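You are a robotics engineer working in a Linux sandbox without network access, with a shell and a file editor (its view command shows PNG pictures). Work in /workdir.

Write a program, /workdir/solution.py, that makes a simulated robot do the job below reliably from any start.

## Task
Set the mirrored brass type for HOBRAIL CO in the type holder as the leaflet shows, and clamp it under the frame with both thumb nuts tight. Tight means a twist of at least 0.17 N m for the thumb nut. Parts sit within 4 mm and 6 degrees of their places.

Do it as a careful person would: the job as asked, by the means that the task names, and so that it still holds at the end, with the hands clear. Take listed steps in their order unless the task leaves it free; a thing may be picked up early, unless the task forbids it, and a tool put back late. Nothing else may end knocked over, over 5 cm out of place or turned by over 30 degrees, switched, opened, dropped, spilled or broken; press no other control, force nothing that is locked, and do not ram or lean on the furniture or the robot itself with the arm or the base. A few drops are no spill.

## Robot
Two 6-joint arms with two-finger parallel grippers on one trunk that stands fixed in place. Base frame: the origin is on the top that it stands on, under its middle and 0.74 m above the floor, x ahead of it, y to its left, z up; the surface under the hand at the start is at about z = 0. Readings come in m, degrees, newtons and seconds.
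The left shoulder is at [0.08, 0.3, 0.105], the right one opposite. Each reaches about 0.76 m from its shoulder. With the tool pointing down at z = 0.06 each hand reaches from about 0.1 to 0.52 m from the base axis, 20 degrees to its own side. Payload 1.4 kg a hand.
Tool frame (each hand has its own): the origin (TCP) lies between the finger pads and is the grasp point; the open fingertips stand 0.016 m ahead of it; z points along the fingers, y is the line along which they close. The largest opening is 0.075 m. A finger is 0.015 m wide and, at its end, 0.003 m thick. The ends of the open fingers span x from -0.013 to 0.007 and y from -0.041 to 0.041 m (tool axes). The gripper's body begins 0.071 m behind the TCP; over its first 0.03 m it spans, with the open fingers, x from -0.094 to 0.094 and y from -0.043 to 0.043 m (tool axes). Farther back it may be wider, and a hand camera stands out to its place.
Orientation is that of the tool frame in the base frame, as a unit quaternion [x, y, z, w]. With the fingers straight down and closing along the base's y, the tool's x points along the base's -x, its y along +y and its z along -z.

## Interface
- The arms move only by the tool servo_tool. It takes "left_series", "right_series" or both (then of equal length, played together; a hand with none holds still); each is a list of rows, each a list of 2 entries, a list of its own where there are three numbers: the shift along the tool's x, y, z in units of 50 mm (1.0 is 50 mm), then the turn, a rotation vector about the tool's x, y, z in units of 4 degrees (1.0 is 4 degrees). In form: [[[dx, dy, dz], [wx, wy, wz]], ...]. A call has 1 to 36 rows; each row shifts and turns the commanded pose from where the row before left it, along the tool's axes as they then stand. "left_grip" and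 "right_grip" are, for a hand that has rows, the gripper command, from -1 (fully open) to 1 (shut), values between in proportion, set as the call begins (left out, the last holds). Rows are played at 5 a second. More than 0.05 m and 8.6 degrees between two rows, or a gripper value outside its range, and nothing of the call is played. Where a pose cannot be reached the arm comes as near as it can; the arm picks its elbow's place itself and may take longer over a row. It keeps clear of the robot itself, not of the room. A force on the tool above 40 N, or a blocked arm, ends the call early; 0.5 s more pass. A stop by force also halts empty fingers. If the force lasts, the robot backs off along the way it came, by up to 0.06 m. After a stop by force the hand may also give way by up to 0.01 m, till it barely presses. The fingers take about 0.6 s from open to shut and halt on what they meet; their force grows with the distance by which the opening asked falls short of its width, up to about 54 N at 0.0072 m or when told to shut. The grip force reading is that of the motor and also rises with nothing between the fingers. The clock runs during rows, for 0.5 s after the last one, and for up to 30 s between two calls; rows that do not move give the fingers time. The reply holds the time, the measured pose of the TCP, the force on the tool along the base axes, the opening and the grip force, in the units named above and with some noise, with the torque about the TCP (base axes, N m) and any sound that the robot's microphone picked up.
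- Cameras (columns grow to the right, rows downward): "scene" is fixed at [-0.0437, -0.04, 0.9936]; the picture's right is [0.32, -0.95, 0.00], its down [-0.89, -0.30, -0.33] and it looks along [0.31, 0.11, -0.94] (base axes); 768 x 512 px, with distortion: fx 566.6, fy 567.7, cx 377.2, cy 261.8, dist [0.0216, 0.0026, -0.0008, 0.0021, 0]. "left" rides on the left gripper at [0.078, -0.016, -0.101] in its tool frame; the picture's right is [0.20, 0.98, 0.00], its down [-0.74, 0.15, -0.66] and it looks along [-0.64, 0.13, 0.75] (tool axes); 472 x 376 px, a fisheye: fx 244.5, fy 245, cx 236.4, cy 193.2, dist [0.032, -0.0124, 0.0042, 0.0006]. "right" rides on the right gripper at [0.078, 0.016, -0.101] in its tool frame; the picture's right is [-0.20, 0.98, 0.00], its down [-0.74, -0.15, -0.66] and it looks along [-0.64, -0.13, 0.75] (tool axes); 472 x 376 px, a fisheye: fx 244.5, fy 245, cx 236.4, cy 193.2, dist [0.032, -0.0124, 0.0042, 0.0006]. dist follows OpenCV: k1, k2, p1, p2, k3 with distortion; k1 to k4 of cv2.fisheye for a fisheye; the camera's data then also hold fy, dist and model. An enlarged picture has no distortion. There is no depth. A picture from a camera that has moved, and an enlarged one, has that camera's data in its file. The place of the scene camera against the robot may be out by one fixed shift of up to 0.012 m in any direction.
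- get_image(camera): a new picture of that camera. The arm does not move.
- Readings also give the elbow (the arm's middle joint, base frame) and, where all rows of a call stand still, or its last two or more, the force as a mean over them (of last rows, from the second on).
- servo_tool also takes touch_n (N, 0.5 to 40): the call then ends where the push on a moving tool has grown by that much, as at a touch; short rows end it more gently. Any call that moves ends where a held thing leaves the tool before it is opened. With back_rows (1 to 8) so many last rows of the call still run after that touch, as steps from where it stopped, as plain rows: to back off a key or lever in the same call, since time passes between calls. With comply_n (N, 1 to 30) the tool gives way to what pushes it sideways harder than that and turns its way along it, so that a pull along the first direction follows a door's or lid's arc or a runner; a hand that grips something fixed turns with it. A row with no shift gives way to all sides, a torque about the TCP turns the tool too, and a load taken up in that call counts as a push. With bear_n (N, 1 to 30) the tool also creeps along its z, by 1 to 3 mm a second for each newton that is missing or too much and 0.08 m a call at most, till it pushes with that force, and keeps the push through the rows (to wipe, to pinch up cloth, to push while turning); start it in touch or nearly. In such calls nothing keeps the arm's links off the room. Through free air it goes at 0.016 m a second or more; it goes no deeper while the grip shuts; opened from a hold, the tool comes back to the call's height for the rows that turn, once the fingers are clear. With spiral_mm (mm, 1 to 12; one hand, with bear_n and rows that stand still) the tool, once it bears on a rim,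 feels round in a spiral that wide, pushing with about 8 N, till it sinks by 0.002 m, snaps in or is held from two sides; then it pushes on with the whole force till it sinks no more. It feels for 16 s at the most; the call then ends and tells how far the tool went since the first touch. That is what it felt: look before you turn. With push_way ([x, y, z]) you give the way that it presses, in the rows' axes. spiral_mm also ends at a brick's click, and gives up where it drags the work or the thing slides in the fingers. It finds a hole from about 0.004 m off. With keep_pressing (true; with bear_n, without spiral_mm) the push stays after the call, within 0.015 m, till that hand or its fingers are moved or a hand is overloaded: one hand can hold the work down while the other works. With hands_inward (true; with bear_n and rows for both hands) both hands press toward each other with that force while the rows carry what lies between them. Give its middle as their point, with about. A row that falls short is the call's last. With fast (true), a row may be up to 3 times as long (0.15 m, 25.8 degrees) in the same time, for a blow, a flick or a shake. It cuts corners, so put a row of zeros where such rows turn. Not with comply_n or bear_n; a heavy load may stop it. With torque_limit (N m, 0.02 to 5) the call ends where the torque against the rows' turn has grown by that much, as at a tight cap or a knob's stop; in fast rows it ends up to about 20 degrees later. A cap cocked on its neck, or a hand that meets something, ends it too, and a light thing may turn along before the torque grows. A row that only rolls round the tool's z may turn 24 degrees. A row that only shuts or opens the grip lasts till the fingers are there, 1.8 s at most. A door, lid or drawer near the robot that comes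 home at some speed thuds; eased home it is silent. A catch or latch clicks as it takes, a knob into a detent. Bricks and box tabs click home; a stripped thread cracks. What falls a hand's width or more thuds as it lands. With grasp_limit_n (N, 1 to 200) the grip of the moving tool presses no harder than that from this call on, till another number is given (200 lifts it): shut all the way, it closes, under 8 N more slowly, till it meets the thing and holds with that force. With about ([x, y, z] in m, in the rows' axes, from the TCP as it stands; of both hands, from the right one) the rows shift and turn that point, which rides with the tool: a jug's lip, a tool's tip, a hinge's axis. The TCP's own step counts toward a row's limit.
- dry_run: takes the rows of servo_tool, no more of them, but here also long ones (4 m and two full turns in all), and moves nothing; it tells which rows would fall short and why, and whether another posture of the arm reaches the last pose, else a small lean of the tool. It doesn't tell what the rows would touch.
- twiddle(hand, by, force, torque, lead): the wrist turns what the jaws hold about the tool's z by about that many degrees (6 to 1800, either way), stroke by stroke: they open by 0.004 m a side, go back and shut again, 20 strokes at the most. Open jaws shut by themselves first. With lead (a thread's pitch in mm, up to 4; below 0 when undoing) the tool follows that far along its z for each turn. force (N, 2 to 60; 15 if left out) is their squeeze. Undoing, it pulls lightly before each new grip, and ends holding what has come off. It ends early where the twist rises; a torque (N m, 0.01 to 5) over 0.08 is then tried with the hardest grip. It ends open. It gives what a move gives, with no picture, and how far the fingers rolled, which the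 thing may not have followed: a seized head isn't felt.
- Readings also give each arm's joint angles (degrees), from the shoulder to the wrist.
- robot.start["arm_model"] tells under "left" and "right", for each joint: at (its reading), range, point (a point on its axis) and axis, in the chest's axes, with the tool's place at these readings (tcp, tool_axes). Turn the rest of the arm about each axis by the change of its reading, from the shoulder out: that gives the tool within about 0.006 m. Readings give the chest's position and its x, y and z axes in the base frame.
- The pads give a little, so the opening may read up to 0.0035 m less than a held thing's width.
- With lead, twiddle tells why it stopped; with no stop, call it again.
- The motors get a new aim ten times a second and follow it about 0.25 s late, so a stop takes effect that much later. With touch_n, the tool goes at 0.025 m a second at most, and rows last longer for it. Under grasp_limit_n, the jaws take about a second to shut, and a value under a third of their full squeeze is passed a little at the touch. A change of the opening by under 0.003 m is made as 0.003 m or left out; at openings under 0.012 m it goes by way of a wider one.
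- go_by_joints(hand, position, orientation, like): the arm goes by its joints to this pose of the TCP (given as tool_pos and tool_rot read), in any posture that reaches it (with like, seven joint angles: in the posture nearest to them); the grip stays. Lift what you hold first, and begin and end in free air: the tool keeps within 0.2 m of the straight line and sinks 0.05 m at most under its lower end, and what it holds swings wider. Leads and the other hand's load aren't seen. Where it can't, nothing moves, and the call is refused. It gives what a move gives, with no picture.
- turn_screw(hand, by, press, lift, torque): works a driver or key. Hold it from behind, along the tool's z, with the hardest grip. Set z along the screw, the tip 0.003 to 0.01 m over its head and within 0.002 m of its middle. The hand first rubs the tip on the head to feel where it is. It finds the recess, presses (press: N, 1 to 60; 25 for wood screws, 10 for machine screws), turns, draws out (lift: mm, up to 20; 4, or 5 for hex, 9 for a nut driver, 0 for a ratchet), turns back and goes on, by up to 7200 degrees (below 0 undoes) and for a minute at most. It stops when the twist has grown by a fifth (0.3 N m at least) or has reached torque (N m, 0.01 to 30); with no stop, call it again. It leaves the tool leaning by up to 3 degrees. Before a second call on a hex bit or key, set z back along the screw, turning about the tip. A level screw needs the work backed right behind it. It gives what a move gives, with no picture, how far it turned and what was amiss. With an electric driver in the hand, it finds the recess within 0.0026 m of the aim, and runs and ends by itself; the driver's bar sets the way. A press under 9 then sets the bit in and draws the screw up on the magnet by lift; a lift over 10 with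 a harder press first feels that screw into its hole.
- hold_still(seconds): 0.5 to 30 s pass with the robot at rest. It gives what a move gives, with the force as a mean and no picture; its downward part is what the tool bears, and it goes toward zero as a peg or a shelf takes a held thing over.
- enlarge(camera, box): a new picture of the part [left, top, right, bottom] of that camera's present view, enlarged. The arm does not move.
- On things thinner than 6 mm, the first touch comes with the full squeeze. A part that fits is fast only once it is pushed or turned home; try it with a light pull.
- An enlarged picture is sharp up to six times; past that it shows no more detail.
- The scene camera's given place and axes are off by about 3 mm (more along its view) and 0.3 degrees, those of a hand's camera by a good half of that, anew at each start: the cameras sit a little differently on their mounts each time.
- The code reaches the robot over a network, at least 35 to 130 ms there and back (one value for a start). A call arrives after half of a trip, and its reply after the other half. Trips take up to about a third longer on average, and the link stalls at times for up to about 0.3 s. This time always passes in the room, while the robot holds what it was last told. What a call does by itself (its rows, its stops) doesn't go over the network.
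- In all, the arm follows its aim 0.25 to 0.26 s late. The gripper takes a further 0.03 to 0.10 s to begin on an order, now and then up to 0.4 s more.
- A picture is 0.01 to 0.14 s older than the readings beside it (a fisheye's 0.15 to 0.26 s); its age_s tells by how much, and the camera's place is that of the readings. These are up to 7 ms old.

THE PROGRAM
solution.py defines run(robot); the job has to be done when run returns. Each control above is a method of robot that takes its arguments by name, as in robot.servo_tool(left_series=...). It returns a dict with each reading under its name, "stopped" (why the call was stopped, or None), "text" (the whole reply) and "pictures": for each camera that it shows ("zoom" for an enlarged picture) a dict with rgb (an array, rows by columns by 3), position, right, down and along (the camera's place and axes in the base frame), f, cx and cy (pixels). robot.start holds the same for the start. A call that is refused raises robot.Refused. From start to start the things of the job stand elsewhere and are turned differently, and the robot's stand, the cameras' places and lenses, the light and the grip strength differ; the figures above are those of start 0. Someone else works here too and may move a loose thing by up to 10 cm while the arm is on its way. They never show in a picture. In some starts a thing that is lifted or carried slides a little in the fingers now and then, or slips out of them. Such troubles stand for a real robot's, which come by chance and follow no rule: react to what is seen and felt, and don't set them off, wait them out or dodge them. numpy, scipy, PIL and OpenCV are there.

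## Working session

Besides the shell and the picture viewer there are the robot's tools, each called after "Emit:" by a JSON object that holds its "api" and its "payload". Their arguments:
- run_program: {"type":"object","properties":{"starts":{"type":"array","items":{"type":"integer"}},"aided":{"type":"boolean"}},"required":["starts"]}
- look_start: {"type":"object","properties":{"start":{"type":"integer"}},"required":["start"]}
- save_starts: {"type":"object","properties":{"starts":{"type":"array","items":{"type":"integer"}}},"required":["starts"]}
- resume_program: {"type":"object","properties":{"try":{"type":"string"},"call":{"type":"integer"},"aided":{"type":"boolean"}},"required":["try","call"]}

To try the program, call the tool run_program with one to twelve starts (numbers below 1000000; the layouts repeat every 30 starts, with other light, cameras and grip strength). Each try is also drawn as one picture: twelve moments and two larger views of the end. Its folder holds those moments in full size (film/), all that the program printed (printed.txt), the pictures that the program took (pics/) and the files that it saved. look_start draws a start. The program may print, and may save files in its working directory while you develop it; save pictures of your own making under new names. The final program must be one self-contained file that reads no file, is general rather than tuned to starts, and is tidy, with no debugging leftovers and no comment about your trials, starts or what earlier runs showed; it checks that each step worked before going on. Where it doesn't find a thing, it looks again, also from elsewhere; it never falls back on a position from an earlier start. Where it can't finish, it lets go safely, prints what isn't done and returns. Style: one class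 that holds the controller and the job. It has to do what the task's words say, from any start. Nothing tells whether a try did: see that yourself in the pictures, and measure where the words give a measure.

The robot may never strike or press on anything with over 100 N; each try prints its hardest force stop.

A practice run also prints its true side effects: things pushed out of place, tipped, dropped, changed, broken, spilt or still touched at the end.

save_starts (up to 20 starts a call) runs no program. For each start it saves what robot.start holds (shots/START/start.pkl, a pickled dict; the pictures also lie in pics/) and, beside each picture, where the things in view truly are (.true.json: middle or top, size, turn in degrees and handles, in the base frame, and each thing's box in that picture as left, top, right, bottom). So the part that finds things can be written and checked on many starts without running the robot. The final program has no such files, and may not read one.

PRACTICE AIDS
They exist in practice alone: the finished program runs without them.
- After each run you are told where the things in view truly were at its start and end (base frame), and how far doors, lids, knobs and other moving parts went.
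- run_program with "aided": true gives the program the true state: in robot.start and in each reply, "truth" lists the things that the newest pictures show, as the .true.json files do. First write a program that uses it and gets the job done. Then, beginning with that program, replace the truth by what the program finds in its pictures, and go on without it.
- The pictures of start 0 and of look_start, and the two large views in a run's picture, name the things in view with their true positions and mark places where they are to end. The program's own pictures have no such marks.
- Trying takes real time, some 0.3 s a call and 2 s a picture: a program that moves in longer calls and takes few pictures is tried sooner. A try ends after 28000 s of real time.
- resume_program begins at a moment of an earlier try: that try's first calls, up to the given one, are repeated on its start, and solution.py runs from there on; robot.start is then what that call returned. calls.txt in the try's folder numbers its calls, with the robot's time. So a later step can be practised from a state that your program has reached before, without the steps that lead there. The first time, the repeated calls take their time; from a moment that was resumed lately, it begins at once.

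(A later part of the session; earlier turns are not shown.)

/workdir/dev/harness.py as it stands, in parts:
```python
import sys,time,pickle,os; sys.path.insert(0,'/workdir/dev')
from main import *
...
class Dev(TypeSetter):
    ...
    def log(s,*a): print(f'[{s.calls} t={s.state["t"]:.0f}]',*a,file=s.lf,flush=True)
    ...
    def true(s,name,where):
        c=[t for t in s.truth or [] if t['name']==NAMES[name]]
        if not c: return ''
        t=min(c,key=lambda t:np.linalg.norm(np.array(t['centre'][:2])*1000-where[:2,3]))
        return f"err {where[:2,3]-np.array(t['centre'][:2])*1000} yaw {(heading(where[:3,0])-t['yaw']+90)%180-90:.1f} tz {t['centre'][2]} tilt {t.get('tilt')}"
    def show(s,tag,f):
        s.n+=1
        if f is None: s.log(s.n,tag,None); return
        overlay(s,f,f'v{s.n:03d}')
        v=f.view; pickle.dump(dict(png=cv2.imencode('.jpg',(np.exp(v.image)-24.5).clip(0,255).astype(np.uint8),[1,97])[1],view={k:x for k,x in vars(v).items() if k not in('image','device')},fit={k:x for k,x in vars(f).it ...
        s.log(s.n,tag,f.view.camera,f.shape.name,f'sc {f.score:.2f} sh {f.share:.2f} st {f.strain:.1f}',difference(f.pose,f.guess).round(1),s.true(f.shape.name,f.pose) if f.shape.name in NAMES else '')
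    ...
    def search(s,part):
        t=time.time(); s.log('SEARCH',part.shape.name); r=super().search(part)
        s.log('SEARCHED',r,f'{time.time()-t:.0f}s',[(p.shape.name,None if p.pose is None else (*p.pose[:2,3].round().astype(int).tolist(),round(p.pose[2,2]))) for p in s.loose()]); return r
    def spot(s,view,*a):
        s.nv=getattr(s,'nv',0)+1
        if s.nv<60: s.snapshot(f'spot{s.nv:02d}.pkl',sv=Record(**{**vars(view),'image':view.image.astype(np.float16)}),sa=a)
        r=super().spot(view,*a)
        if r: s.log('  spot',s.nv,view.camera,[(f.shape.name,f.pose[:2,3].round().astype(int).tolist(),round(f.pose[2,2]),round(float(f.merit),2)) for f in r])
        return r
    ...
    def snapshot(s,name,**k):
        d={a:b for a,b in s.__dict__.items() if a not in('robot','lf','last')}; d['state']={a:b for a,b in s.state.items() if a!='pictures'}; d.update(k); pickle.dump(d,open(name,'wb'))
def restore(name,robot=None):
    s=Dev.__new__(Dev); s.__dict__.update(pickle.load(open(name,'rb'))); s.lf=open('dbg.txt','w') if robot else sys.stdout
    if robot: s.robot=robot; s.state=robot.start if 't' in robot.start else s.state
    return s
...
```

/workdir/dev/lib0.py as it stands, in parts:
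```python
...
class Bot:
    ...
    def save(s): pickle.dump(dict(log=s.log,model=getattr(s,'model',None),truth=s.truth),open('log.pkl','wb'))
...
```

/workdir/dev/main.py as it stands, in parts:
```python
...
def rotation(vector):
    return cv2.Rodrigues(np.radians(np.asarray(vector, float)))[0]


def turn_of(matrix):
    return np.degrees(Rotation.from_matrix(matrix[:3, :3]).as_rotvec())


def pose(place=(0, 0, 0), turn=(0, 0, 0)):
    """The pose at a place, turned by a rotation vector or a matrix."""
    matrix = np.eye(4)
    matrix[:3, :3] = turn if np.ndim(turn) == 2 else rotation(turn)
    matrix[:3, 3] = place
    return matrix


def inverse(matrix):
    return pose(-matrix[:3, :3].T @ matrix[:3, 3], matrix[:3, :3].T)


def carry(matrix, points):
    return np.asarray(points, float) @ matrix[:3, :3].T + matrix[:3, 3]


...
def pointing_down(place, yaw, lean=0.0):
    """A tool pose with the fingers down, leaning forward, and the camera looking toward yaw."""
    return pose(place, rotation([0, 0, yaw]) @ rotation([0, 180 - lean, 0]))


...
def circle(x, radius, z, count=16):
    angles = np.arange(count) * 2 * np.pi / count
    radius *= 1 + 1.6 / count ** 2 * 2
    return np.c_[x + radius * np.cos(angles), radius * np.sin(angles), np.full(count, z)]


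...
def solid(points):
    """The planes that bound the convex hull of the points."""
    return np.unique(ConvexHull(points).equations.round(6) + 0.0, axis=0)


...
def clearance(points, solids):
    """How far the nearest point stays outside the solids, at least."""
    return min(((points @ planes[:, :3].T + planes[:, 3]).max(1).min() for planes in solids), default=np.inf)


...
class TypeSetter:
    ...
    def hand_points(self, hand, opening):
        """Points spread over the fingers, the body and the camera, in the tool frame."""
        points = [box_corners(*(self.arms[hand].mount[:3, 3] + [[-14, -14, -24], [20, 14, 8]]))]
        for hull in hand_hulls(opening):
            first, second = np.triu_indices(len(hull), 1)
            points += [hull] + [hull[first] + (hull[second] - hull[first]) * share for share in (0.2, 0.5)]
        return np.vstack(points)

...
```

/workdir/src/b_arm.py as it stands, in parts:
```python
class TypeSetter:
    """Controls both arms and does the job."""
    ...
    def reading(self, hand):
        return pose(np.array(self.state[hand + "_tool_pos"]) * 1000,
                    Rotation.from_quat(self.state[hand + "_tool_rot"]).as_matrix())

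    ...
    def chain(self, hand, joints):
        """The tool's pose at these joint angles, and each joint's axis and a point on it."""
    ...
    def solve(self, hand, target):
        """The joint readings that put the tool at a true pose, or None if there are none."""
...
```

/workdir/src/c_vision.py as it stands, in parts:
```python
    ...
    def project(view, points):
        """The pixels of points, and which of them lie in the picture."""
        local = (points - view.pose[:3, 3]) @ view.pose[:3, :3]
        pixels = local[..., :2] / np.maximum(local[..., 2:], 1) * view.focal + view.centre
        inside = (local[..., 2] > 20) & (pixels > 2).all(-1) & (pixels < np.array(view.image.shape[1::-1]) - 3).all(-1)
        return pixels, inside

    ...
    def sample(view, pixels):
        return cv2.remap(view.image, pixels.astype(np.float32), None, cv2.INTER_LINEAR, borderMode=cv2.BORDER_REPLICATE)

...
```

```bash
cd /workdir && python3 - <<'E'
import json,glob,numpy as np
for n in range(20):
    L=json.load(open(sorted(glob.glob(f'shots/{n}/pics/*scene.true.json'))[0]))['things']
    H=[t for t in L if t['name']=='type holder']
    if not H: print(n,'-'); continue
    c=np.array(H[0]['centre'][:2])*1000; a=np.radians(H[0]['yaw']%180); u=np.array([np.cos(a),np.sin(a)])
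    f=lambda x:[int(np.linalg.norm(c+u*x-b)) for b in((80,300),(80,-300),(0,0))]
    B=[t for t in L if t['name']=='type board'][0]
    print(n,c,H[0]['yaw']%180,'stud-',f(-114.8),'H',f(-78),'mid',f(0),'O',f(77),'stud+',f(114.8),B['centre'][:2],B['yaw'],[t['name'] for t in L if 'block' not in t['name'] and 'type' not in t['name'] and 'nut' not in t['name'] and 'frame' not in t['name']])
E
```

```text
0 [192. 244.] 107.0 stud- [220, 457, 262] H [187, 488, 273] mid [125, 555, 310] O [91, 624, 360] stud+ [95, 658, 387] [0.345, 0.09] -90.0 ['blue t-shirt']
1 [238.  18.] 72.0 stud- [409, 242, 222] H [380, 278, 221] mid [323, 355, 238] O [276, 431, 277] stud+ [259, 468, 301] [0.345, 0.09] -90.0 ['blue t-shirt']
2 [219. -22.] 89.0 stud- [457, 213, 256] H [423, 242, 239] mid [350, 310, 220] O [282, 381, 227] stud+ [250, 417, 239] [0.289, -0.022] -91.0 ['blue t-shirt']
3 [222. -54.] 90.0 stud- [489, 193, 278] H [454, 219, 258] mid [381, 284, 228] O [311, 352, 223] stud+ [278, 387, 230] [0.292, -0.053] -90.0 []
4 [276.  61.] 73.0 stud- [384, 299, 247] H [358, 334, 253] mid [309, 410, 282] O [274, 486, 327] stud+ [263, 523, 353] [0.345, 0.09] -90.0 ['blue t-shirt']
5 [236. -10.] 101.0 stud- [458, 251, 285] H [422, 273, 265] mid [347, 329, 236] O [273, 391, 230] stud+ [238, 424, 237] [0.323, 0.021] -88.0 ['blue t-shirt']
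6 [275. 116.] 106.0 stud- [371, 380, 306] H [337, 403, 299] mid [268, 459, 298] O [205, 519, 317] stud+ [179, 551, 332] [0.345, 0.09] -90.0 []
7 [275.  40.] 90.0 stud- [422, 297, 284] H [390, 326, 277] mid [325, 391, 277] O [267, 460, 298] stud+ [243, 494, 315] [0.345, 0.04] -90.0 ['blue t-shirt']
8 [167.  24.] 116.0 stud- [403, 260, 231] H [366, 281, 206] mid [289, 335, 168] O [213, 396, 162] stud+ [176, 428, 172] [0.295, 0.04] -90.0 []
9 [238.  90.] 123.0 stud- [377, 367, 300] H [340, 381, 281] mid [262, 420, 254] O [186, 469, 249] stud+ [148, 495, 255] [0.34, 0.094] -90.0 ['blue t-shirt']
10 [239.  81.] 70.0 stud- [348, 298, 201] H [320, 334, 212] mid [270, 412, 252] O [236, 489, 306] stud+ [227, 527, 336] [0.33, 0.1] -90.0 ['blue t-shirt']
11 [275.  90.] 90.0 stud- [378, 337, 276] H [347, 367, 275] mid [286, 436, 289] O [236, 506, 321] stud+ [216, 541, 342] [0.345, 0.09] -90.0 ['blue t-shirt']
12 [275.  90.] 90.0 stud- [378, 337, 276] H [347, 367, 275] mid [286, 436, 289] O [236, 506, 321] stud+ [216, 541, 342] [0.345, 0.09] -90.0 ['blue t-shirt']
13 [211.  75.] 87.0 stud- [361, 288, 208] H [328, 323, 206] mid [260, 397, 223] O [200, 471, 263] stud+ [175, 508, 288] [0.345, 0.09] -90.0 ['blue t-shirt']
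14 [211.  28.] 62.0 stud- [381, 239, 173] H [353, 275, 179] mid [301, 353, 212] O [263, 429, 265] stud+ [251, 467, 294] [0.34, 0.094] -91.0 ['blue t-shirt']
15 [261. 118.] 86.0 stud- [343, 349, 253] H [313, 382, 258] mid [256, 455, 286] O [214, 528, 330] stud+ [200, 565, 355] [0.345, 0.19] -90.0 ['blue t-shirt']
16 [141. -52.] 87.0 stud- [469, 144, 214] H [433, 179, 188] mid [357, 255, 150] O [282, 331, 147] stud+ [246, 368, 159] [0.295, 0.09] -90.0 []
17 [275.  90.] 90.0 stud- [378, 337, 276] H [347, 367, 275] mid [286, 436, 289] O [236, 506, 321] stud+ [216, 541, 342] [0.345, 0.09] -90.0 ['blue t-shirt']
18 [236. 117.] 90.0 stud- [336, 340, 236] H [304, 373, 239] mid [240, 445, 263] O [188, 518, 305] stud+ [170, 554, 330] [0.345, 0.09] -90.0 ['blue t-shirt']
19 [220.   2.] 109.0 stud- [443, 262, 278] H [406, 281, 255] mid [329, 332, 220] O [252, 392, 208] stud+ [215, 423, 213] [0.327, 0.084] -90.0 ['blue t-shirt']
```

```bash
cd /workdir && cat > solution.py <<'E'
import sys; sys.path.insert(0,'/workdir/dev')
from harness import *
def run(robot):
    s=Dev(robot); hand='left'; arm=s.arms[hand]; base=arm.points[0]*[1,1,0]
    here=s.reading(hand); out=[]
    def row(a,b):
        c=inverse(a)@b; return [(c[:3,3]/50).tolist(),(turn_of(c)/4).tolist()]
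    first=True
    for z in (45,65,100):
      for tilt in ((0,0),(0,15),(0,-15),(15,0),(-15,0)):
        for rel in (-115,-100,-80,-60,-30,0,30,60,80,100,115):
            if z!=65 and tilt!=(0,0): continue
            P=[pose(base+[r,0,z],rotation([*tilt,0]))@pointing_down([0,0,0],rel) for r in range(220,45,-5)]
            r=robot.dry_run(left_series=[row(a,b) for a,b in zip([here]+P,P)])
            if first: print({k:v for k,v in r.items() if k!='pictures'}); first=False
            out.append((z,tilt,rel,P,r['text'])); s.log(z,tilt,rel,r['text'][:420].replace('\n',' | '))
    pickle.dump(out,open('dry.pkl','wb')); s.snapshot('snap0.pkl')
E
```

```text
(no output)
```

Emit:
{"api": "run_program", "payload": {"starts": [0]}}

```text
start 0: the program ran to its end; ended at 4 s after 77 calls; force stops 0; side effects: none; picture: runs/021_start0/film.png
truly, at the start (base frame, m): type holder middle [0.192, 0.244, 0.03], turned 107.0 degrees; letter h block middle [0.193, -0.185, 0.024], turned -17.0 degrees; letter o block middle [0.322, 0.369, 0.024], turned -70.0 degrees; letter b block middle [0.385, -0.223, 0.024], turned -55.0 degrees; letter r block middle [0.383, 0.391, 0.024], turned 51.0 degrees; letter a block middle [0.29, 0.28, 0.024], turned -90.0 degrees; letter i block middle [0.302, 0.118, 0.024], turned -47.0 degrees; letter l block middle [0.425, -0.069, 0.024], turned -108.0 degrees; spacer block middle [0.29, 0.335, 0.024], turned -90.0 degrees; letter c block middle [0.282, -0.284, 0.024], turned 66.0 degrees; letter o block middle [0.431, 0.247, 0.024], turned 80.0 degrees; clamp frame middle [0.38, 0.09, 0.024], turned -90.0 degrees; thumb nut middle [0.431, 0.177, 0.02], turned -98.0 degrees; thumb nut middle [0.333, -0.109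, 0.02], turned -6.0 degrees; type board middle [0.345, 0.09, 0.01], turned -90.0 degrees; blue t-shirt middle [0.282, -0.519, 0.032], its own corners (two of the hem, then the upper outer ends) [[0.361, -0.515, 0.001], [0.289, -0.523, 0.001], [0.233, -0.421, 0.001], [0.337, -0.596, 0.001]], the middle of its top edge [0.198, -0.497, 0.005], 20% lying open
truly, at the end (base frame, m): type holder middle [0.192, 0.244, 0.03], turned 107.0 degrees; letter h block middle [0.193, -0.185, 0.024], turned -17.0 degrees; letter o block middle [0.322, 0.369, 0.024], turned -70.0 degrees; letter b block middle [0.385, -0.223, 0.024], turned -55.0 degrees; letter r block middle [0.383, 0.391, 0.024], turned 51.0 degrees; letter a block middle [0.29, 0.28, 0.024], turned -90.0 degrees; letter i block middle [0.302, 0.118, 0.024], turned -47.0 degrees; letter l block middle [0.425, -0.069, 0.024], turned -108.0 degrees; spacer block middle [0.29, 0.335, 0.024], turned -90.0 degrees; letter c block middle [0.282, -0.284, 0.024], turned 66.0 degrees; letter o block middle [0.431, 0.247, 0.024], turned 80.0 degrees; clamp frame middle [0.38, 0.09, 0.024], turned -90.0 degrees; thumb nut middle [0.431, 0.177, 0.02], turned -98.0 degrees; thumb nut middle [0.333, -0.109, 0.02], turned -6.0 degrees; type board middle [0.345, 0.09, 0.01], turned -90.0 degrees; blue t-shirt middle [0.282, -0.519, 0.032], its own corners (two of the hem, then the upper outer ends) [[0.361, -0.515, 0.001], [0.289, -0.523, 0.001], [0.233, -0.421, 0.001], [0.337, -0.596, 0.001]], the middle of its top edge [0.198, -0.497, 0.005], 20% lying open
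{'stopped': None, 'text': "left hand would fall short: row 17, 18, 19, 20, 21, 22, 23, 24, 25, 26, 27, 28, 29, 30, 31, 32, 33, 34, 35 (row 17: the arm would meet the robot's body; short by 0.006 m and 0.0 degrees; no clear posture reaches the last pose from here)", 'left hand would fall short': "row 17, 18, 19, 20, 21, 22, 23, 24, 25, 26, 27, 28, 29, 30, 31, 32, 33, 34, 35 (row 17: the arm would meet the robot's body; short by 0.006 m and 0.0 degrees; no clear posture reaches the last pose from here)"}
```

```bash
cd /workdir && head -c 900 runs/021_start0/printed.txt; echo; sed -n '1p;6p;17p' runs/021_start0/dbg.txt | cut -c1-520
```

```text
{'stopped': None, 'text': "left hand would fall short: row 17, 18, 19, 20, 21, 22, 23, 24, 25, 26, 27, 28, 29, 30, 31, 32, 33, 34, 35 (row 17: the arm would meet the robot's body; short by 0.006 m and 0.0 degrees; no clear posture reaches the last pose from here)", 'left hand would fall short': "row 17, 18, 19, 20, 21, 22, 23, 24, 25, 26, 27, 28, 29, 30, 31, 32, 33, 34, 35 (row 17: the arm would meet the robot's body; short by 0.006 m and 0.0 degrees; no clear posture reaches the last pose from here)"}

[0 t=0] 45 (0, 0) -115 left hand would fall short: row 17, 18, 19, 20, 21, 22, 23, 24, 25, 26, 27, 28, 29, 30, 31, 32, 33, 34, 35 (row 17: the arm would meet the robot's body; short by 0.006 m and 0.0 degrees; no clear posture reaches the last pose from here)
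[0 t=0] 45 (0, 0) 0 left hand would fall short: row 15, 16, 17, 18, 19, 20, 21, 22, 23, 24, 25, 26, 27, 28, 29, 30, 31, 32, 33, 34, 35 (row 15: the arm would meet the robot's body; short by 0.005 m and 0.0 degrees; no clear posture reaches the last pose from here; it does with the tool turned by [21.0, 21.0, 0.0] degrees about the base axes)
[0 t=0] 65 (0, 0) 0 left hand would fall short: row 18, 19, 20, 21, 22, 23, 24, 25, 26, 27, 28, 29, 30, 31, 32, 33, 34, 35 (row 18: the arm would meet the robot's body; short by 0.006 m and 0.0 degrees; no clear posture reaches the last pose from here)
```

```bash
cd /workdir && cat > /tmp/dry.py <<'E'
import sys,re; sys.path.insert(0,'/workdir/dev')
from harness import *
s=restore('/workdir/runs/021_start0/snap0.pkl'); D=pickle.load(open('/workdir/runs/021_start0/dry.pkl','rb'))
for z,tilt,rel,P,t in D:
    m=re.search(r'\(row (\d+): ([^;]*); short by ([\d.]+)',t)
    if not m: print(z,tilt,rel,t[:60]); continue
    k=int(m.group(1))-1; p=P[k].copy(); p[0,3]+=float(m.group(3))*1000
    j=s.solve('left',p)
    if j is None: print(z,tilt,rel,'r',round(p[0,3]-80),m.group(2)[:30],'none'); continue
    tool,ax,pt=s.chain('left',j)
    print(z,tilt,rel,'r',round(p[0,3]-80),m.group(2)[-12:],j.round().astype(int),'wrist',np.round([np.hypot(*(pt[5,:2]-[80,300])),pt[5,2]]).astype(int))
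print(s.arms['left'].points, s.arms['left'].zero)
E
python3 /tmp/dry.py
```

```text
45 (0, 0) -115 r 126 robot's body [ 17 -31 145  65  90 -98] wrist [115 176]
45 (0, 0) -100 r 113 robot's body [ 19 -31 145  66  90 -81] wrist [114 176]
45 (0, 0) -80 r 111 robot's body [ 17 -27 144  64  90 -63] wrist [126 176]
45 (0, 0) -60 r 101 robot's body [ 15 -27 143  63  90 -45] wrist [129 176]
45 (0, 0) -30 r 130 robot's body [  7 -16 137  59  90 -23] wrist [169 176]
45 (0, 0) 0 r 135 robot's body [  0 -13 135  59  90   0] wrist [179 176]
45 (0, 0) 30 r 65 robot's body [-10 -33 146  67  90  20] wrist [105 176]
45 (0, 0) 60 r 100 robot's body [-15 -27 143  64  90  45] wrist [128 176]
45 (0, 0) 80 r 111 robot's body [-17 -27 144  64  90  63] wrist [126 176]
45 (0, 0) 100 r 115 robot's body [-19 -30 145  65  90  81] wrist [116 176]
45 (0, 0) 115 r 126 robot's body [-17 -31 145  65  90  98] wrist [114 176]
65 (0, 0) -115 r 121 robot's body [ 18 -33 141  71  90 -97] wrist [110 196]
65 (0, 0) -100 r 108 robot's body [ 20 -33 142  71  90 -80] wrist [109 196]
65 (0, 0) -80 r 107 robot's body [ 18 -29 140  69  90 -62] wrist [123 196]
65 (0, 0) -60 r 98 robot's body [ 15 -28 139  69  90 -45] wrist [126 196]
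65 (0, 0) -30 r 115 robot's body [  7 -21 135  66  90 -23] wrist [155 196]
65 (0, 0) 0 r 121 robot's body [  0 -18 133  65  90   0] wrist [165 196]
65 (0, 0) 30 r 66 robot's body [-10 -33 142  72  90  20] wrist [106 196]
65 (0, 0) 60 r 98 robot's body [-15 -28 139  69  90  45] wrist [126 196]
65 (0, 0) 80 r 108 robot's body [-18 -29 140  69  90  62] wrist [123 196]
65 (0, 0) 100 r 109 robot's body [-20 -33 141  71  90  80] wrist [110 196]
65 (0, 0) 115 r 121 robot's body [-18 -33 141  71  90  97] wrist [110 196]
65 (0, 15) -115 r 102 robot's body [  15  -21  136   80   86 -100] wrist [124 196]
65 (0, 15) -100 r 94 robot's body [ 16 -20 136  79  86 -84] wrist [128 193]
65 (0, 15) -80 r 91 robot's body [ 15 -17 135  77  86 -65] wrist [139 190]
65 (0, 15) -60 r 85 robot's body [ 13 -16 135  75  87 -48] wrist [145 186]
65 (0, 15) -30 r 80 robot's body [  7 -13 134  74  88 -23] wrist [152 182]
65 (0, 15) 0 r 87 robot's body [  0 -10 132  73  90   0] wrist [163 180]
65 (0, 15) 30 r 58 robot's body [ -8 -19 138  75  92  22] wrist [130 182]
65 (0, 15) 60 r 85 robot's body [-13 -16 135  75  93  48] wrist [145 186]
65 (0, 15) 80 r 92 robot's body [-15 -17 135  77  94  66] wrist [140 190]
65 (0, 15) 100 r 95 robot's body [-16 -20 136  78  94  84] wrist [129 193]
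65 (0, 15) 115 r 102 robot's body [-15 -21 136  80  94 100] wrist [124 196]
65 (0, -15) -115 r 142 robot's body [ 22 -43 148  61  95 -94] wrist [ 99 187]
65 (0, -15) -100 r 129 robot's body [ 24 -44 148  62  96 -77] wrist [ 98 190]
65 (0, -15) -80 r 124 robot's body [ 22 -41 146  61  96 -59] wrist [107 193]
65 (0, -15) -60 r 115 robot's body [ 19 -40 145  61  95 -42] wrist [109 197]
65 (0, -15) -30 r 150 robot's body [  8 -28 139  54  92 -23] wrist [154 201]
65 (0, -15) 0 r 158 robot's body [  0 -25 137  53  90   0] wrist [167 203]
65 (0, -15) 30 r 81 robot's body [-13 -47 146  67  87  17] wrist [ 87 201]
65 (0, -15) 60 r 114 robot's body [-19 -41 145  61  85  42] wrist [108 197]
65 (0, -15) 80 r 125 robot's body [-22 -41 146  61  85  59] wrist [107 193]
65 (0, -15) 100 r 131 robot's body [-23 -43 147  62  84  77] wrist [ 99 190]
65 (0, -15) 115 r 142 robot's body [-22 -43 148  61  85  94] wrist [ 98 187]
65 (15, 0) -115 r 116 robot's body [ 35 -25 142  72 102 -79] wrist [121 181]
65 (15, 0) -100 r 104 robot's body [ 36 -25 142  72 102 -63] wrist [123 180]
65 (15, 0) -80 r 103 robot's body [ 33 -22 140  70 103 -46] wrist [134 180]
65 (15, 0) -60 r 93 robot's body [ 31 -22 140  70 103 -29] wrist [135 182]
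65 (15, 0) -30 r 121 robot's body [ 20 -15 134  66 104 -10] wrist [168 186]
65 (15, 0) 0 r 104 robot's body [ 14 -19 136  68 105  15] wrist [152 191]
65 (15, 0) 30 r 66 robot's body [ 10 -32 141  74 105  40] wrist [105 197]
65 (15, 0) 60 r 99 robot's body [  3 -29 139  71 105  63] wrist [121 201]
65 (15, 0) 80 r 108 robot's body [  0 -31 139  72 105  81] wrist [116 203]
65 (15, 0) 100 r 110 robot's body [  1 -34 141  74 105 101] wrist [103 203]
65 (15, 0) 115 r 121 robot's body [  2 -34 141  74 105 117] wrist [102 202]
65 (-15, 0) -115 r 123 robot's body [  -2  -34  141   73   75 -117] wrist [104 202]
65 (-15, 0) -100 r 109 robot's body [  -1  -35  141   74   75 -101] wrist [102 203]
65 (-15, 0) -80 r 108 robot's body [  0 -31 139  72  75 -81] wrist [116 203]
65 (-15, 0) -60 r 100 robot's body [ -3 -29 139  71  75 -63] wrist [122 201]
65 (-15, 0) -30 r 95 robot's body [ -8 -25 138  70  75 -38] wrist [134 197]
65 (-15, 0) 0 r 128 robot's body [-13 -14 132  65  75 -13] wrist [175 192]
65 (-15, 0) 30 r 74 robot's body [-26 -25 140  71  77   3] wrist [125 186]
65 (-15, 0) 60 r 93 robot's body [-31 -22 140  70  77  29] wrist [135 182]
65 (-15, 0) 80 r 105 robot's body [-33 -21 140  70  77  46] wrist [136 180]
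65 (-15, 0) 100 r 106 robot's body [-36 -24 141  72  78  63] wrist [124 180]
65 (-15, 0) 115 r 117 robot's body [-35 -25 141  72  78  80] wrist [122 181]
100 (0, 0) -115 r 104 robot's body [ 21 -37 135  82  90 -94] wrist [ 94 231]
100 (0, 0) -100 r 96 robot's body [ 22 -36 135  81  90 -78] wrist [ 98 231]
100 (0, 0) -80 r 92 robot's body [ 20 -33 134  80  90 -60] wrist [109 231]
100 (0, 0) -60 r 89 robot's body [ 16 -31 133  78  90 -44] wrist [117 231]
100 (0, 0) -30 r 72 robot's body [ 10 -32 133  79  90 -20] wrist [112 231]
100 (0, 0) 0 r 84 robot's body [  0 -28 131  77  90   0] wrist [128 231]
100 (0, 0) 30 r 66 robot's body [-10 -34 134  80  90  20] wrist [106 231]
100 (0, 0) 60 r 88 robot's body [-16 -31 133  78  90  44] wrist [116 231]
100 (0, 0) 80 r 94 robot's body [-20 -33 134  79  90  60] wrist [110 231]
100 (0, 0) 100 r 96 robot's body [-22 -36 135  81  90  78] wrist [ 98 231]
100 (0, 0) 115 r 105 robot's body [-21 -37 135  82  90  94] wrist [ 95 231]
[[ 59.9 299.8  64.1]
 [ 79.9 299.6 105. ]
 [194.8 298.9 342.7]
 [446.9 297.2 349.5]
 [484.6 297.  274.5]
 [444.2 297.1 240.2]] [ 0.38 25.8  76.43 79.22 89.76  0.5 ]
```

```bash
cd /workdir && cat > /tmp/dry2.py <<'E'
import sys,re; sys.path.insert(0,'/workdir/dev')
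from harness import *
s=restore('/workdir/runs/021_start0/snap0.pkl'); D=pickle.load(open('/workdir/runs/021_start0/dry.pkl','rb'))
Q=[]
for z,tilt,rel,P,t in D:
    m=re.search(r'\(row (\d+): ([^;]*); short by ([\d.]+)',t)
    k=int(m.group(1))-1; p=P[k].copy(); p[0,3]+=float(m.group(3))*1000
    Q.append((z,tilt,rel,p))
print(s.arms['left'].mount[:3,3])
from scipy.optimize import least_squares
def model(v,p):
    # spheres on the hand vs a vertical capsule at the base axis
    cam=carry(p,[v[0],-16,v[1]]); a=carry(p,[[v[2],y,v[3]] for y in np.linspace(-v[4],v[4],5)])
    d=lambda q:np.linalg.norm(np.atleast_2d(q)-np.c_[np.full((len(np.atleast_2d(q)),2),[60,300]),np.minimum(np.atleast_2d(q)[:,2],v[5])],axis=1).min()
    return min(d(cam)-v[6],d(a)-v[7])
r=least_squares(lambda v:[model(v,p) for *_,p in Q],[85,-105,-44,-80,30,120,70,80])
print(r.x,np.round(r.fun))
pts=s.hand_points('left',32)
for R,H in((42,150),(55,150),(60,150),(60,165),(65,165)):
    post=[solid(np.vstack([circle(0,R,z,12) for z in(-20,H)])+[60,300,0])]
    c=np.array([clearance(carry(p,pts),post) for *_,p in Q]); print(R,H,c.min().round(),c.max().round(),np.round(c[:22]))
E
python3 /tmp/dry2.py
```

```text
[  77.59  -16.06 -101.15]
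[ 87.99 -83.39 -18.58 -63.17 -32.72 109.95  71.42 102.79] [  6.  -4.   2.   4.   3.  -0. -10.   3.   2.  -3.   6.   2.  -8.  -0.   3.  -1.  -4.  -8.   3.   1.  -7.   2.   2.  -3.   2.   7.   5.   3.  -0.   7.   3.  -2.   2.
   7.  -3.   0.   3.   3.   3.  -9.   2.   1.  -1.   7.  -1.  -9.  -0.   3.   0. -11. -11.   1.  -1.  -6.   3.   5.  -7.  -1.   2.  -6.   1.  -5.   3.   1.  -7.  -0.
  -1.  -5.  -1.   7.   8.   5.   5.   6.   0.  -6.  -0.]
42 150 -15.0 45.0 [ 43.  43.  44.  21.  13.  14. -11.  20.  44.  45.  43.  40.  39.  40.  18.   8.   8. -10.  18.  41.  39.  40.]
55 150 -23.0 32.0 [ 31.  31.  31.   8.   0.   2. -23.   7.  31.  32.  30.  27.  26.  27.   5.   8.   8. -19.   5.  28.  27.  27.]
60 150 -28.0 27.0 [ 26.  26.  26.   3.  -5.  -3. -28.   2.  26.  27.  25.  22.  21.  22.   0.   8.   8. -19.   0.  23.  22.  22.]
60 165 -32.0 27.0 [ 26.  26.  26.   3.  -5.  -3. -28.   2.  26.  27.  25.  22.  21.  22.   0.  -7.  -7. -28.   0.  23.  22.  22.]
65 165 -35.0 22.0 [ 21.  21.  21.  -2. -10.  -8. -33.  -3.  21.  22.  21.  17.  16.  17.  -5.  -7.  -7. -33.  -5.  18.  17.  17.]
```

```bash
cd /workdir && grep -n "spot" runs/016_start12/dbg.txt | cut -c1-200 | head -24; ls runs/016_start12/spot*.pkl | wc -l; cat dev/t_spot.py; python3 - <<'E'
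import json,glob
for t in json.load(open(sorted(glob.glob('shots/12/pics/*scene.true.json'))[0]))['things']: print(t['name'],t['centre'],t.get('yaw'),t.get('tilt'),end=' | ')
E
```

```text
4:[20 t=20]   spot 3 scene [('L', [449, -13], 1, 0.75)]
5:[20 t=20]   spot 4 scene [('H', [203, -152], 1, 0.93)]
6:[20 t=20]   spot 5 scene [('O', [488, 134], 1, 0.85), ('I', [503, 78], 1, 0.78)]
7:[20 t=20]   spot 7 scene [('R', [442, 347], 1, 0.85), ('nut', [472, 302], 1, 0.74)]
8:[20 t=20]   spot 10 scene [('C', [284, 484], 1, 0.75)]
96:[142 t=204]   spot 28 scene [('B', [263, 337], -1, 0.63)]
109:[174 t=273]   spot 48 scene [('B', [266, 338], -1, 0.63)]
110:[174 t=273]   spot 50 scene [('nut', [278, 485], 0, 0.67)]
111:[180 t=303]   spot 51 scene [('C', [205, -208], 1, 0.96)]
112:[180 t=303]   spot 52 scene [('nut', [430, -64], 1, 0.74)]
113:[180 t=303]   spot 58 scene [('A', [281, 483], 0, 0.68)]
114:[208 t=360]   spot 83 left [('A', [264, 338], 1, 0.95)]
115:[224 t=386]   spot 99 left [('O', [278, 485], 1, 0.91)]
116:[238 t=418]   spot 111 right [('B', [490, -176], 1, 0.9)]
337:[545 t=860]   spot 163 left [('_', [360, 219], 0, 0.69)]
59
from harness import *
import json
def truth(run):
    st=run.split('start')[-1]; th={}
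    for f in ('scene','left','right'):
        for t in json.load(open(f'shots/{int(st)%30}/pics/000_{f}.true.json'))['things']: th[(t['name'],tuple(t['centre']))]=t
    return list(th.values())
for run in sys.argv[2:]:
    s=restore(f'runs/{run}/snap.pkl'); ims=[]; s.truth=truth(run)
    kinds=[(s.shapes[n],r) for n in list(WIDTHS)+['nut'] for r in range(1 if sys.argv[1]=='up' else len(s.shapes[n].rests))]
    for k,(v,P,st) in enumerate(s.views):
        v.image=v.image.astype(np.float32); t=time.time()
        if st: s.state=st
        finds=s.spot(v,P,75 if st else 110,kinds)
        im=(255*((np.exp(v.image)-25).clip(0,255)/255)**.7).astype(np.uint8)
        for f in finds:
            u,ok=s.project(v,carry(f.pose,f.shape.points[f.shown]))
            for x,y in u[ok]: im[int(round(y)),int(round(x))]=(255,0,0)
            cv2.putText(im,f'{f.shape.name}{f.rest} {f.merit:.2f}',tuple(np.int32(u.min(0))),0,.6,(0,255,0),2)
        print(k,v.camera,f'{time.time()-t:.1f}s',' | '.join(f"{f.shape.name}{f.rest} {f.merit:.2f} {f.score:.2f} {s.true(f.shape.name,f.pose).split(' tz')[0]}" for f in finds))
        ims.append(cv2.resize(im,(int(im.shape[1]*300/im.shape[0]),300),interpolation=cv2.INTER_AREA))
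    rows=[[]]
    for im in ims:
        if sum(i.shape[1] for i in rows[-1])+im.shape[1]>1800: rows.append([])
        rows[-1].append(im)
    Image.fromarray(np.vstack([np.pad(np.hstack(r),((0,0),(0,1800-sum(i.shape[1] for i in r)),(0,0))) for r in rows])).save(f'dev/spot_{run}.png')
type holder [0.275, 0.09, 0.03] -90.0 0 | letter h block [0.194, -0.162, 0.024] -19.0 0 | letter o block [0.273, 0.469, 0.024] 47.0 0 | letter b block [0.477, -0.189, 0.024] -15.0 0 | letter r block [0.431, 0.335, 0.024] 157.0 0 | letter a block [0.255, 0.328, 0.024] -170.0 0 | letter i block [0.492, 0.068, 0.024] 92.0 0 | letter l block [0.438, -0.022, 0.024] 166.0 0 | spacer block [0.182, 0.337, 0.024] -57.0 0 | letter c block [0.196, -0.217, 0.024] -101.0 0 | letter o block [0.477, 0.124, 0.024] 23.0 0 | clamp frame [0.38, 0.09, 0.024] -90.0 0 | thumb nut [0.464, 0.294, 0.02] -176.0 0 | thumb nut [0.423, -0.071, 0.02] 84.0 0 | type board [0.345, 0.09, 0.01] -90.0 0 | blue t-shirt [0.282, -0.519, 0.032] None None | 
```

```bash
cd /workdir && cat > dev/t_tiles.py <<'E'
from harness import *
import glob
run=sys.argv[1]; ims=[]
for k in range(int(sys.argv[2]),int(sys.argv[3])+1):
    s=restore(f'runs/{run}/spot{k:02d}.pkl'); v=s.sv
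    im=(255*((np.exp(v.image.astype(np.float32))-25).clip(0,255)/255)**.7).astype(np.uint8)
    cv2.putText(im,f'{k} {s.sa[0][:2].round()} {im.shape[:2]} f{v.focal:.0f}',(4,20),0,.7,(0,255,0),2)
    ims.append(cv2.resize(im,(int(im.shape[1]*380/im.shape[0]),380),interpolation=cv2.INTER_AREA))
rows=[[]]
for im in ims:
    if sum(i.shape[1] for i in rows[-1])+im.shape[1]>1700: rows.append([])
    rows[-1].append(im)
Image.fromarray(np.vstack([np.pad(np.hstack(r),((0,0),(0,1700-sum(i.shape[1] for i in r)),(0,0))) for r in rows])).save('/tmp/s.png')
E
python3 dev/t_tiles.py 016_start12 1 11
```

```text
(no output)
```

View /tmp/s.png

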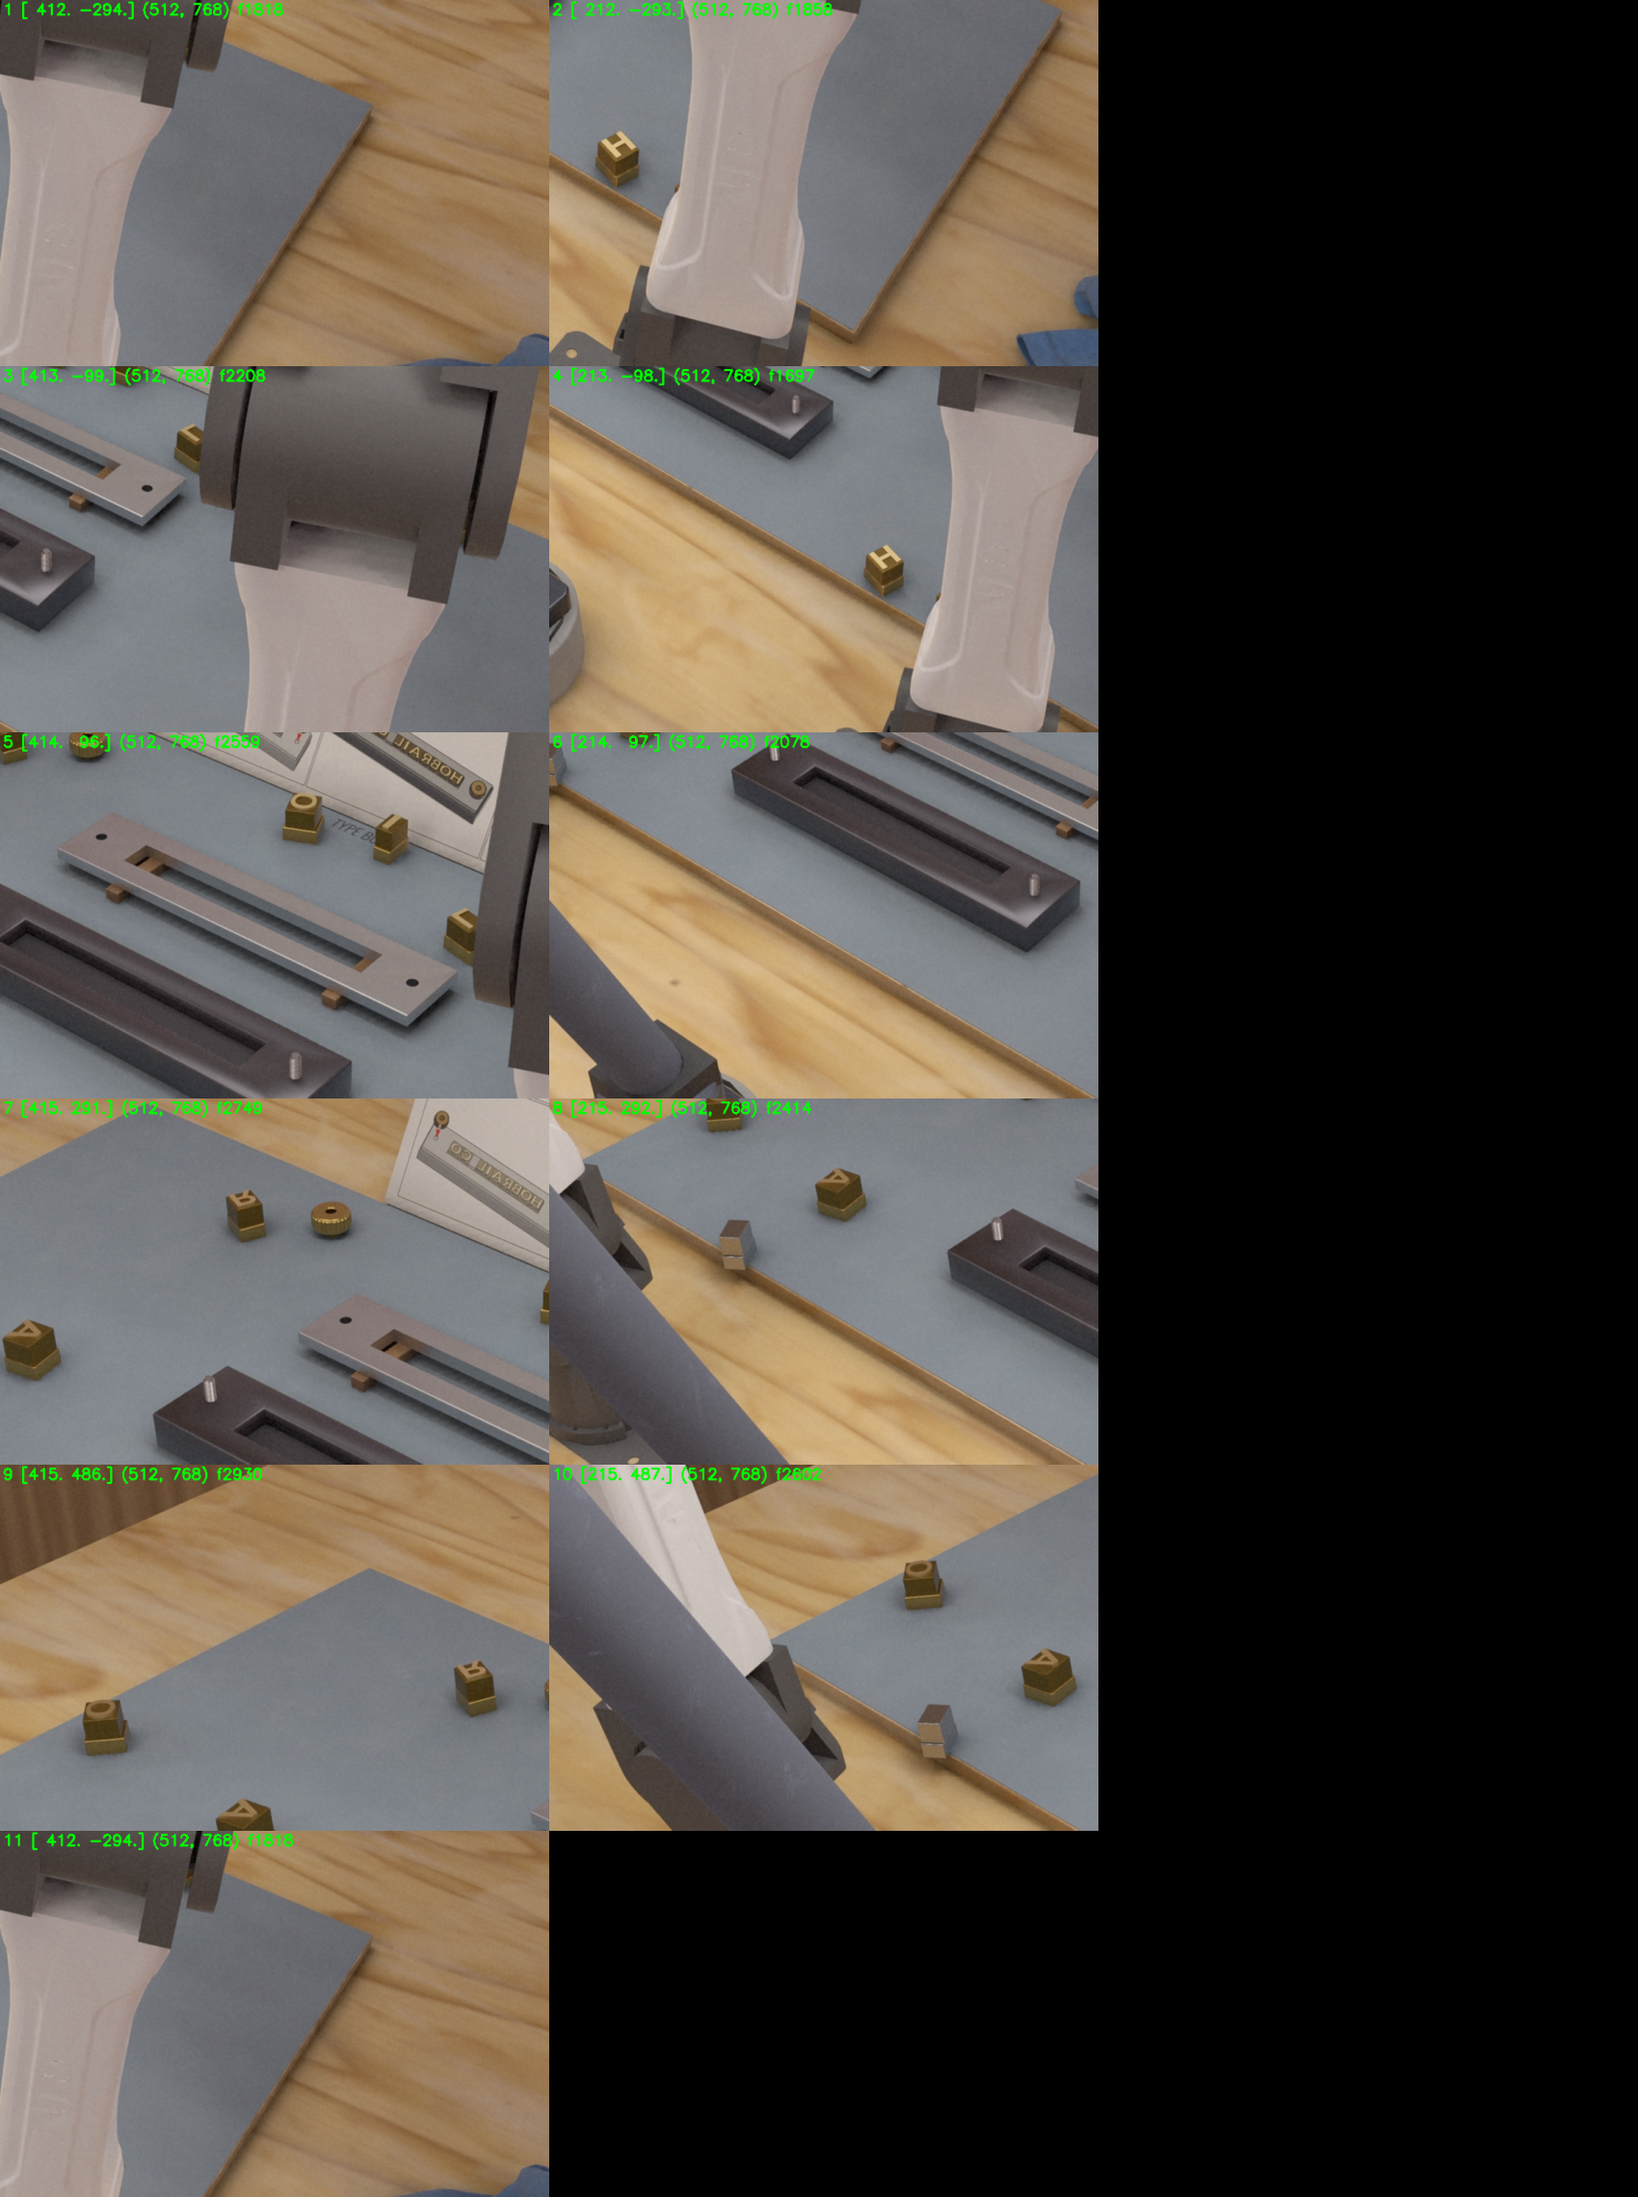

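```bash
cd /workdir && cat > dev/t_one.py <<'E'
from harness import *
run=sys.argv[1]
class D(Dev):
    def identify(s,view,maps,centre,kinds):
        s.fits=[]; f=super().identify(view,maps,centre,kinds)
        print('  cand',centre.round(),[(q.shape.name,round(q.pose[2,2]),round(q.score,2),round(q.share,2),round(float(getattr(q,'merit',-1)),2)) for q in s.fits[:5]])
        return f
    def fit(s,*a,**k):
        f=TypeSetter.fit(s,*a,**k)
        if f: s.fits.append(f)
        return f
    def snapshot(s,*a,**k): pass
for k in map(int,sys.argv[2:]):
    s=restore(f'runs/{run}/spot{k:02d}.pkl'); s.__class__=D; v=s.sv; v.image=v.image.astype(np.float32)
    print(k,v.camera,s.sa[0].round(),s.board[:3,3].round(),s.scene.errors)
    s.spot(v,*s.sa)
E
python3 dev/t_one.py 016_start12 8 10
```

```text
8 scene [215. 292.  12.] [349.  96.  12.] [2.44]
  cand [273. 351.  12.] [('A', 1, np.float64(0.74), np.float64(1.0), 0.71), ('A', 1, np.float64(0.74), np.float64(1.0), 0.7), ('A', 1, np.float64(0.74), np.float64(1.0), 0.71), ('_', 1, np.float64(0.63), np.float64(1.0), 0.0), ('_', 1, np.float64(0.64), np.float64(1.0), 0.0)]
  cand [251. 320.  12.] [('_', 1, np.float64(0.34), np.float64(1.0), 0.0), ('nut', 1, np.float64(0.34), np.float64(1.0), 0.34), ('_', 1, np.float64(0.39), np.float64(1.0), 0.0), ('R', 1, np.float64(0.32), np.float64(1.0), 0.37), ('R', 1, np.float64(0.36), np.float64(1.0), 0.31)]
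  cand [261. 334.  12.] [('A', 1, np.float64(0.74), np.float64(1.0), 0.71), ('A', 1, np.float64(0.71), np.float64(1.0), 0.69), ('A', 1, np.float64(0.74), np.float64(1.0), 0.71), ('_', 1, np.float64(0.63), np.float64(1.0), 0.0), ('_', 1, np.float64(0.64), np.float64(1.0), 0.0)]
  cand [192. 363.   0.] [('_', 1, np.float64(0.86), np.float64(1.0), 0.0), ('_', 1, np.float64(0.86), np.float64(1.0), 0.0), ('L', 1, np.float64(0.59), np.float64(1.0), 0.4), ('_', 1, np.float64(0.86), np.float64(1.0), 0.0), ('L', 1, np.float64(0.6), np.float64(1.0), 0.41)]
  cand [199. 362.  12.] [('_', 1, np.float64(0.83), np.float64(1.0), 0.0), ('_', 1, np.float64(0.83), np.float64(1.0), 0.0), ('L', 1, np.float64(0.48), np.float64(1.0), 0.41), ('_', 1, np.float64(0.83), np.float64(1.0), 0.0), ('L', 1, np.float64(0.47), np.float64(1.0), 0.4)]
  cand [182. 349.   0.] [('_', 1, np.float64(0.42), np.float64(1.0), 0.0), ('_', 1, np.float64(0.38), np.float64(1.0), 0.0), ('_', 1, np.float64(0.41), np.float64(1.0), 0.0), ('I', 1, np.float64(0.49), np.float64(1.0), 0.38), ('A', 1, np.float64(0.35), np.float64(1.0), 0.36)]
  cand [150. 388.   0.] [('_', 1, np.float64(0.47), np.float64(0.53), -1.0), ('L', 1, np.float64(0.45), np.float64(0.57), -1.0), ('_', 1, np.float64(0.64), np.float64(0.3), -1.0), ('I', 1, np.float64(0.52), np.float64(0.36), -1.0), ('_', 1, np.float64(0.44), np.float64(0.36), -1.0)]
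  cand [174. 293.   0.] [('L', 1, np.float64(0.26), np.float64(1.0), 0.4), ('H', 1, np.float64(0.29), np.float64(1.0), 0.39), ('L', 1, np.float64(0.29), np.float64(1.0), 0.41), ('H', 1, np.float64(0.3), np.float64(1.0), 0.38), ('L', 1, np.float64(0.25), np.float64(1.0), 0.32)]
10 scene [215. 487.  12.] [349.  96.  12.] [2.44]
  cand [277. 463.  12.] [('_', 1, np.float64(0.51), np.float64(1.0), 0.0), ('L', 1, np.float64(0.49), np.float64(1.0), 0.57), ('L', 1, np.float64(0.48), np.float64(1.0), 0.56), ('_', 1, np.float64(0.63), np.float64(1.0), 0.0), ('_', 1, np.float64(0.49), np.float64(1.0), 0.0)]
  cand [292. 495.  12.] [('C', 1, np.float64(0.84), np.float64(1.0), 0.75), ('O', 1, np.float64(0.84), np.float64(1.0), 0.73), ('_', 1, np.float64(0.71), np.float64(1.0), 0.0), ('C', 1, np.float64(0.84), np.float64(1.0), 0.75), ('_', 1, np.float64(0.66), np.float64(1.0), 0.0)]
  cand [244. 510.  12.] []
  cand [229. 509.  12.] []
  cand [211. 509.  12.] [('_', 1, np.float64(0.2), np.float64(0.46), -1.0)]
  cand [166. 439.   0.] [('_', 1, np.float64(0.47), np.float64(0.28), -1.0), ('_', 1, np.float64(0.46), np.float64(0.5), -1.0), ('_', 1, np.float64(0.43), np.float64(0.34), -1.0), ('I', 1, np.float64(0.46), np.float64(0.36), -1.0), ('R', 1, np.float64(0.26), np.float64(0.46), -1.0)]
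  cand [299. 557.   0.] []
  cand [298. 526.  12.] []
[20 t=20]   spot 11 scene [('C', [284, 484], 1, 0.75)]
```

```bash
cd /workdir && cat > dev/t_col.py <<'E'
from harness import *
import glob,collections
R=collections.defaultdict(list)
for f in sorted(glob.glob('runs/01[0-8]*/v*.pkl')):
    d=pickle.load(open(f,'rb'))
    if d['tag']!='locate' or d['fit']['shape'].name in('holder','frame') or d['fit']['score']<.7: continue
    v=Record(**d['view']); v.image=np.log(cv2.imdecode(d['png'],1).astype(np.float32)+25); F=Record(**d['fit']); sh=F.shape
    m=sh.corners.mean(0); P=carry(F.pose,m+(sh.points[F.shown]-m)*.7); c=TypeSetter.sample(v,TypeSetter.project(v,P)[0][None])[0]
    bg=np.median(v.image.reshape(-1,3),0)
    R[f.split('/')[1].split('_')[1],'_' if sh.name=='_' else 'nut' if sh.name=='nut' else 'L'].append([np.median(c[:,0]-c[:,2]),np.percentile(c[:,0]-c[:,2],75),np.median(c[:,1]-c[:,2]),np.percentile(c[:,1]-c[:,2],75),bg[0]-bg[2],F.score])
for k,v in sorted(R.items()): v=np.array(v); print(k,len(v),v.min(0),v.max(0))
s=restore('runs/016_start12/spot08.pkl'); v=s.sv; v.image=v.image.astype(np.float32)
for n,p in(('_',[190,349,24]),('A',[263,337,24]),('wood',[150,300,0]),('board',[230,280,12])):
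    u=s.project(v,np.array(p)+np.random.randn(200,3)*3)[0]; c=s.sample(v,u[None])[0]; print(n,np.percentile(c[:,0]-c[:,2],[50,75]),np.percentile(c[:,1]-c[:,2],[50,75]))
E
python3 dev/t_col.py
```

```text
('start0', 'L') 79 [ 0.6   0.74  0.38  0.44 -0.05  0.8 ] [1.01 1.12 0.65 0.72 0.21 0.97]
('start0', '_') 4 [-0.01  0.15 -0.01  0.04 -0.02  0.8 ] [ 0.07  0.17 -0.    0.04 -0.01  0.85]
('start1', 'L') 71 [ 0.52  0.73  0.34  0.46 -0.14  0.84] [0.85 0.96 0.55 0.63 0.14 0.98]
('start1', '_') 3 [ 0.04  0.06 -0.04 -0.01 -0.06  0.74] [ 0.05  0.21 -0.03  0.07  0.09  0.83]
('start1', 'nut') 3 [ 0.69  0.71  0.41  0.43 -0.12  0.81] [ 0.73  0.75  0.45  0.47 -0.11  0.86]
('start12', 'L') 92 [ 0.53  0.63  0.34  0.39 -0.1   0.74] [0.87 1.01 0.59 0.67 0.19 0.95]
_ [0.57 0.59] [0.33 0.34]
A [0.67 0.7 ] [0.46 0.49]
wood [0.66 0.67] [0.43 0.44]
board [-0.09 -0.08] [-0.05 -0.04]
```

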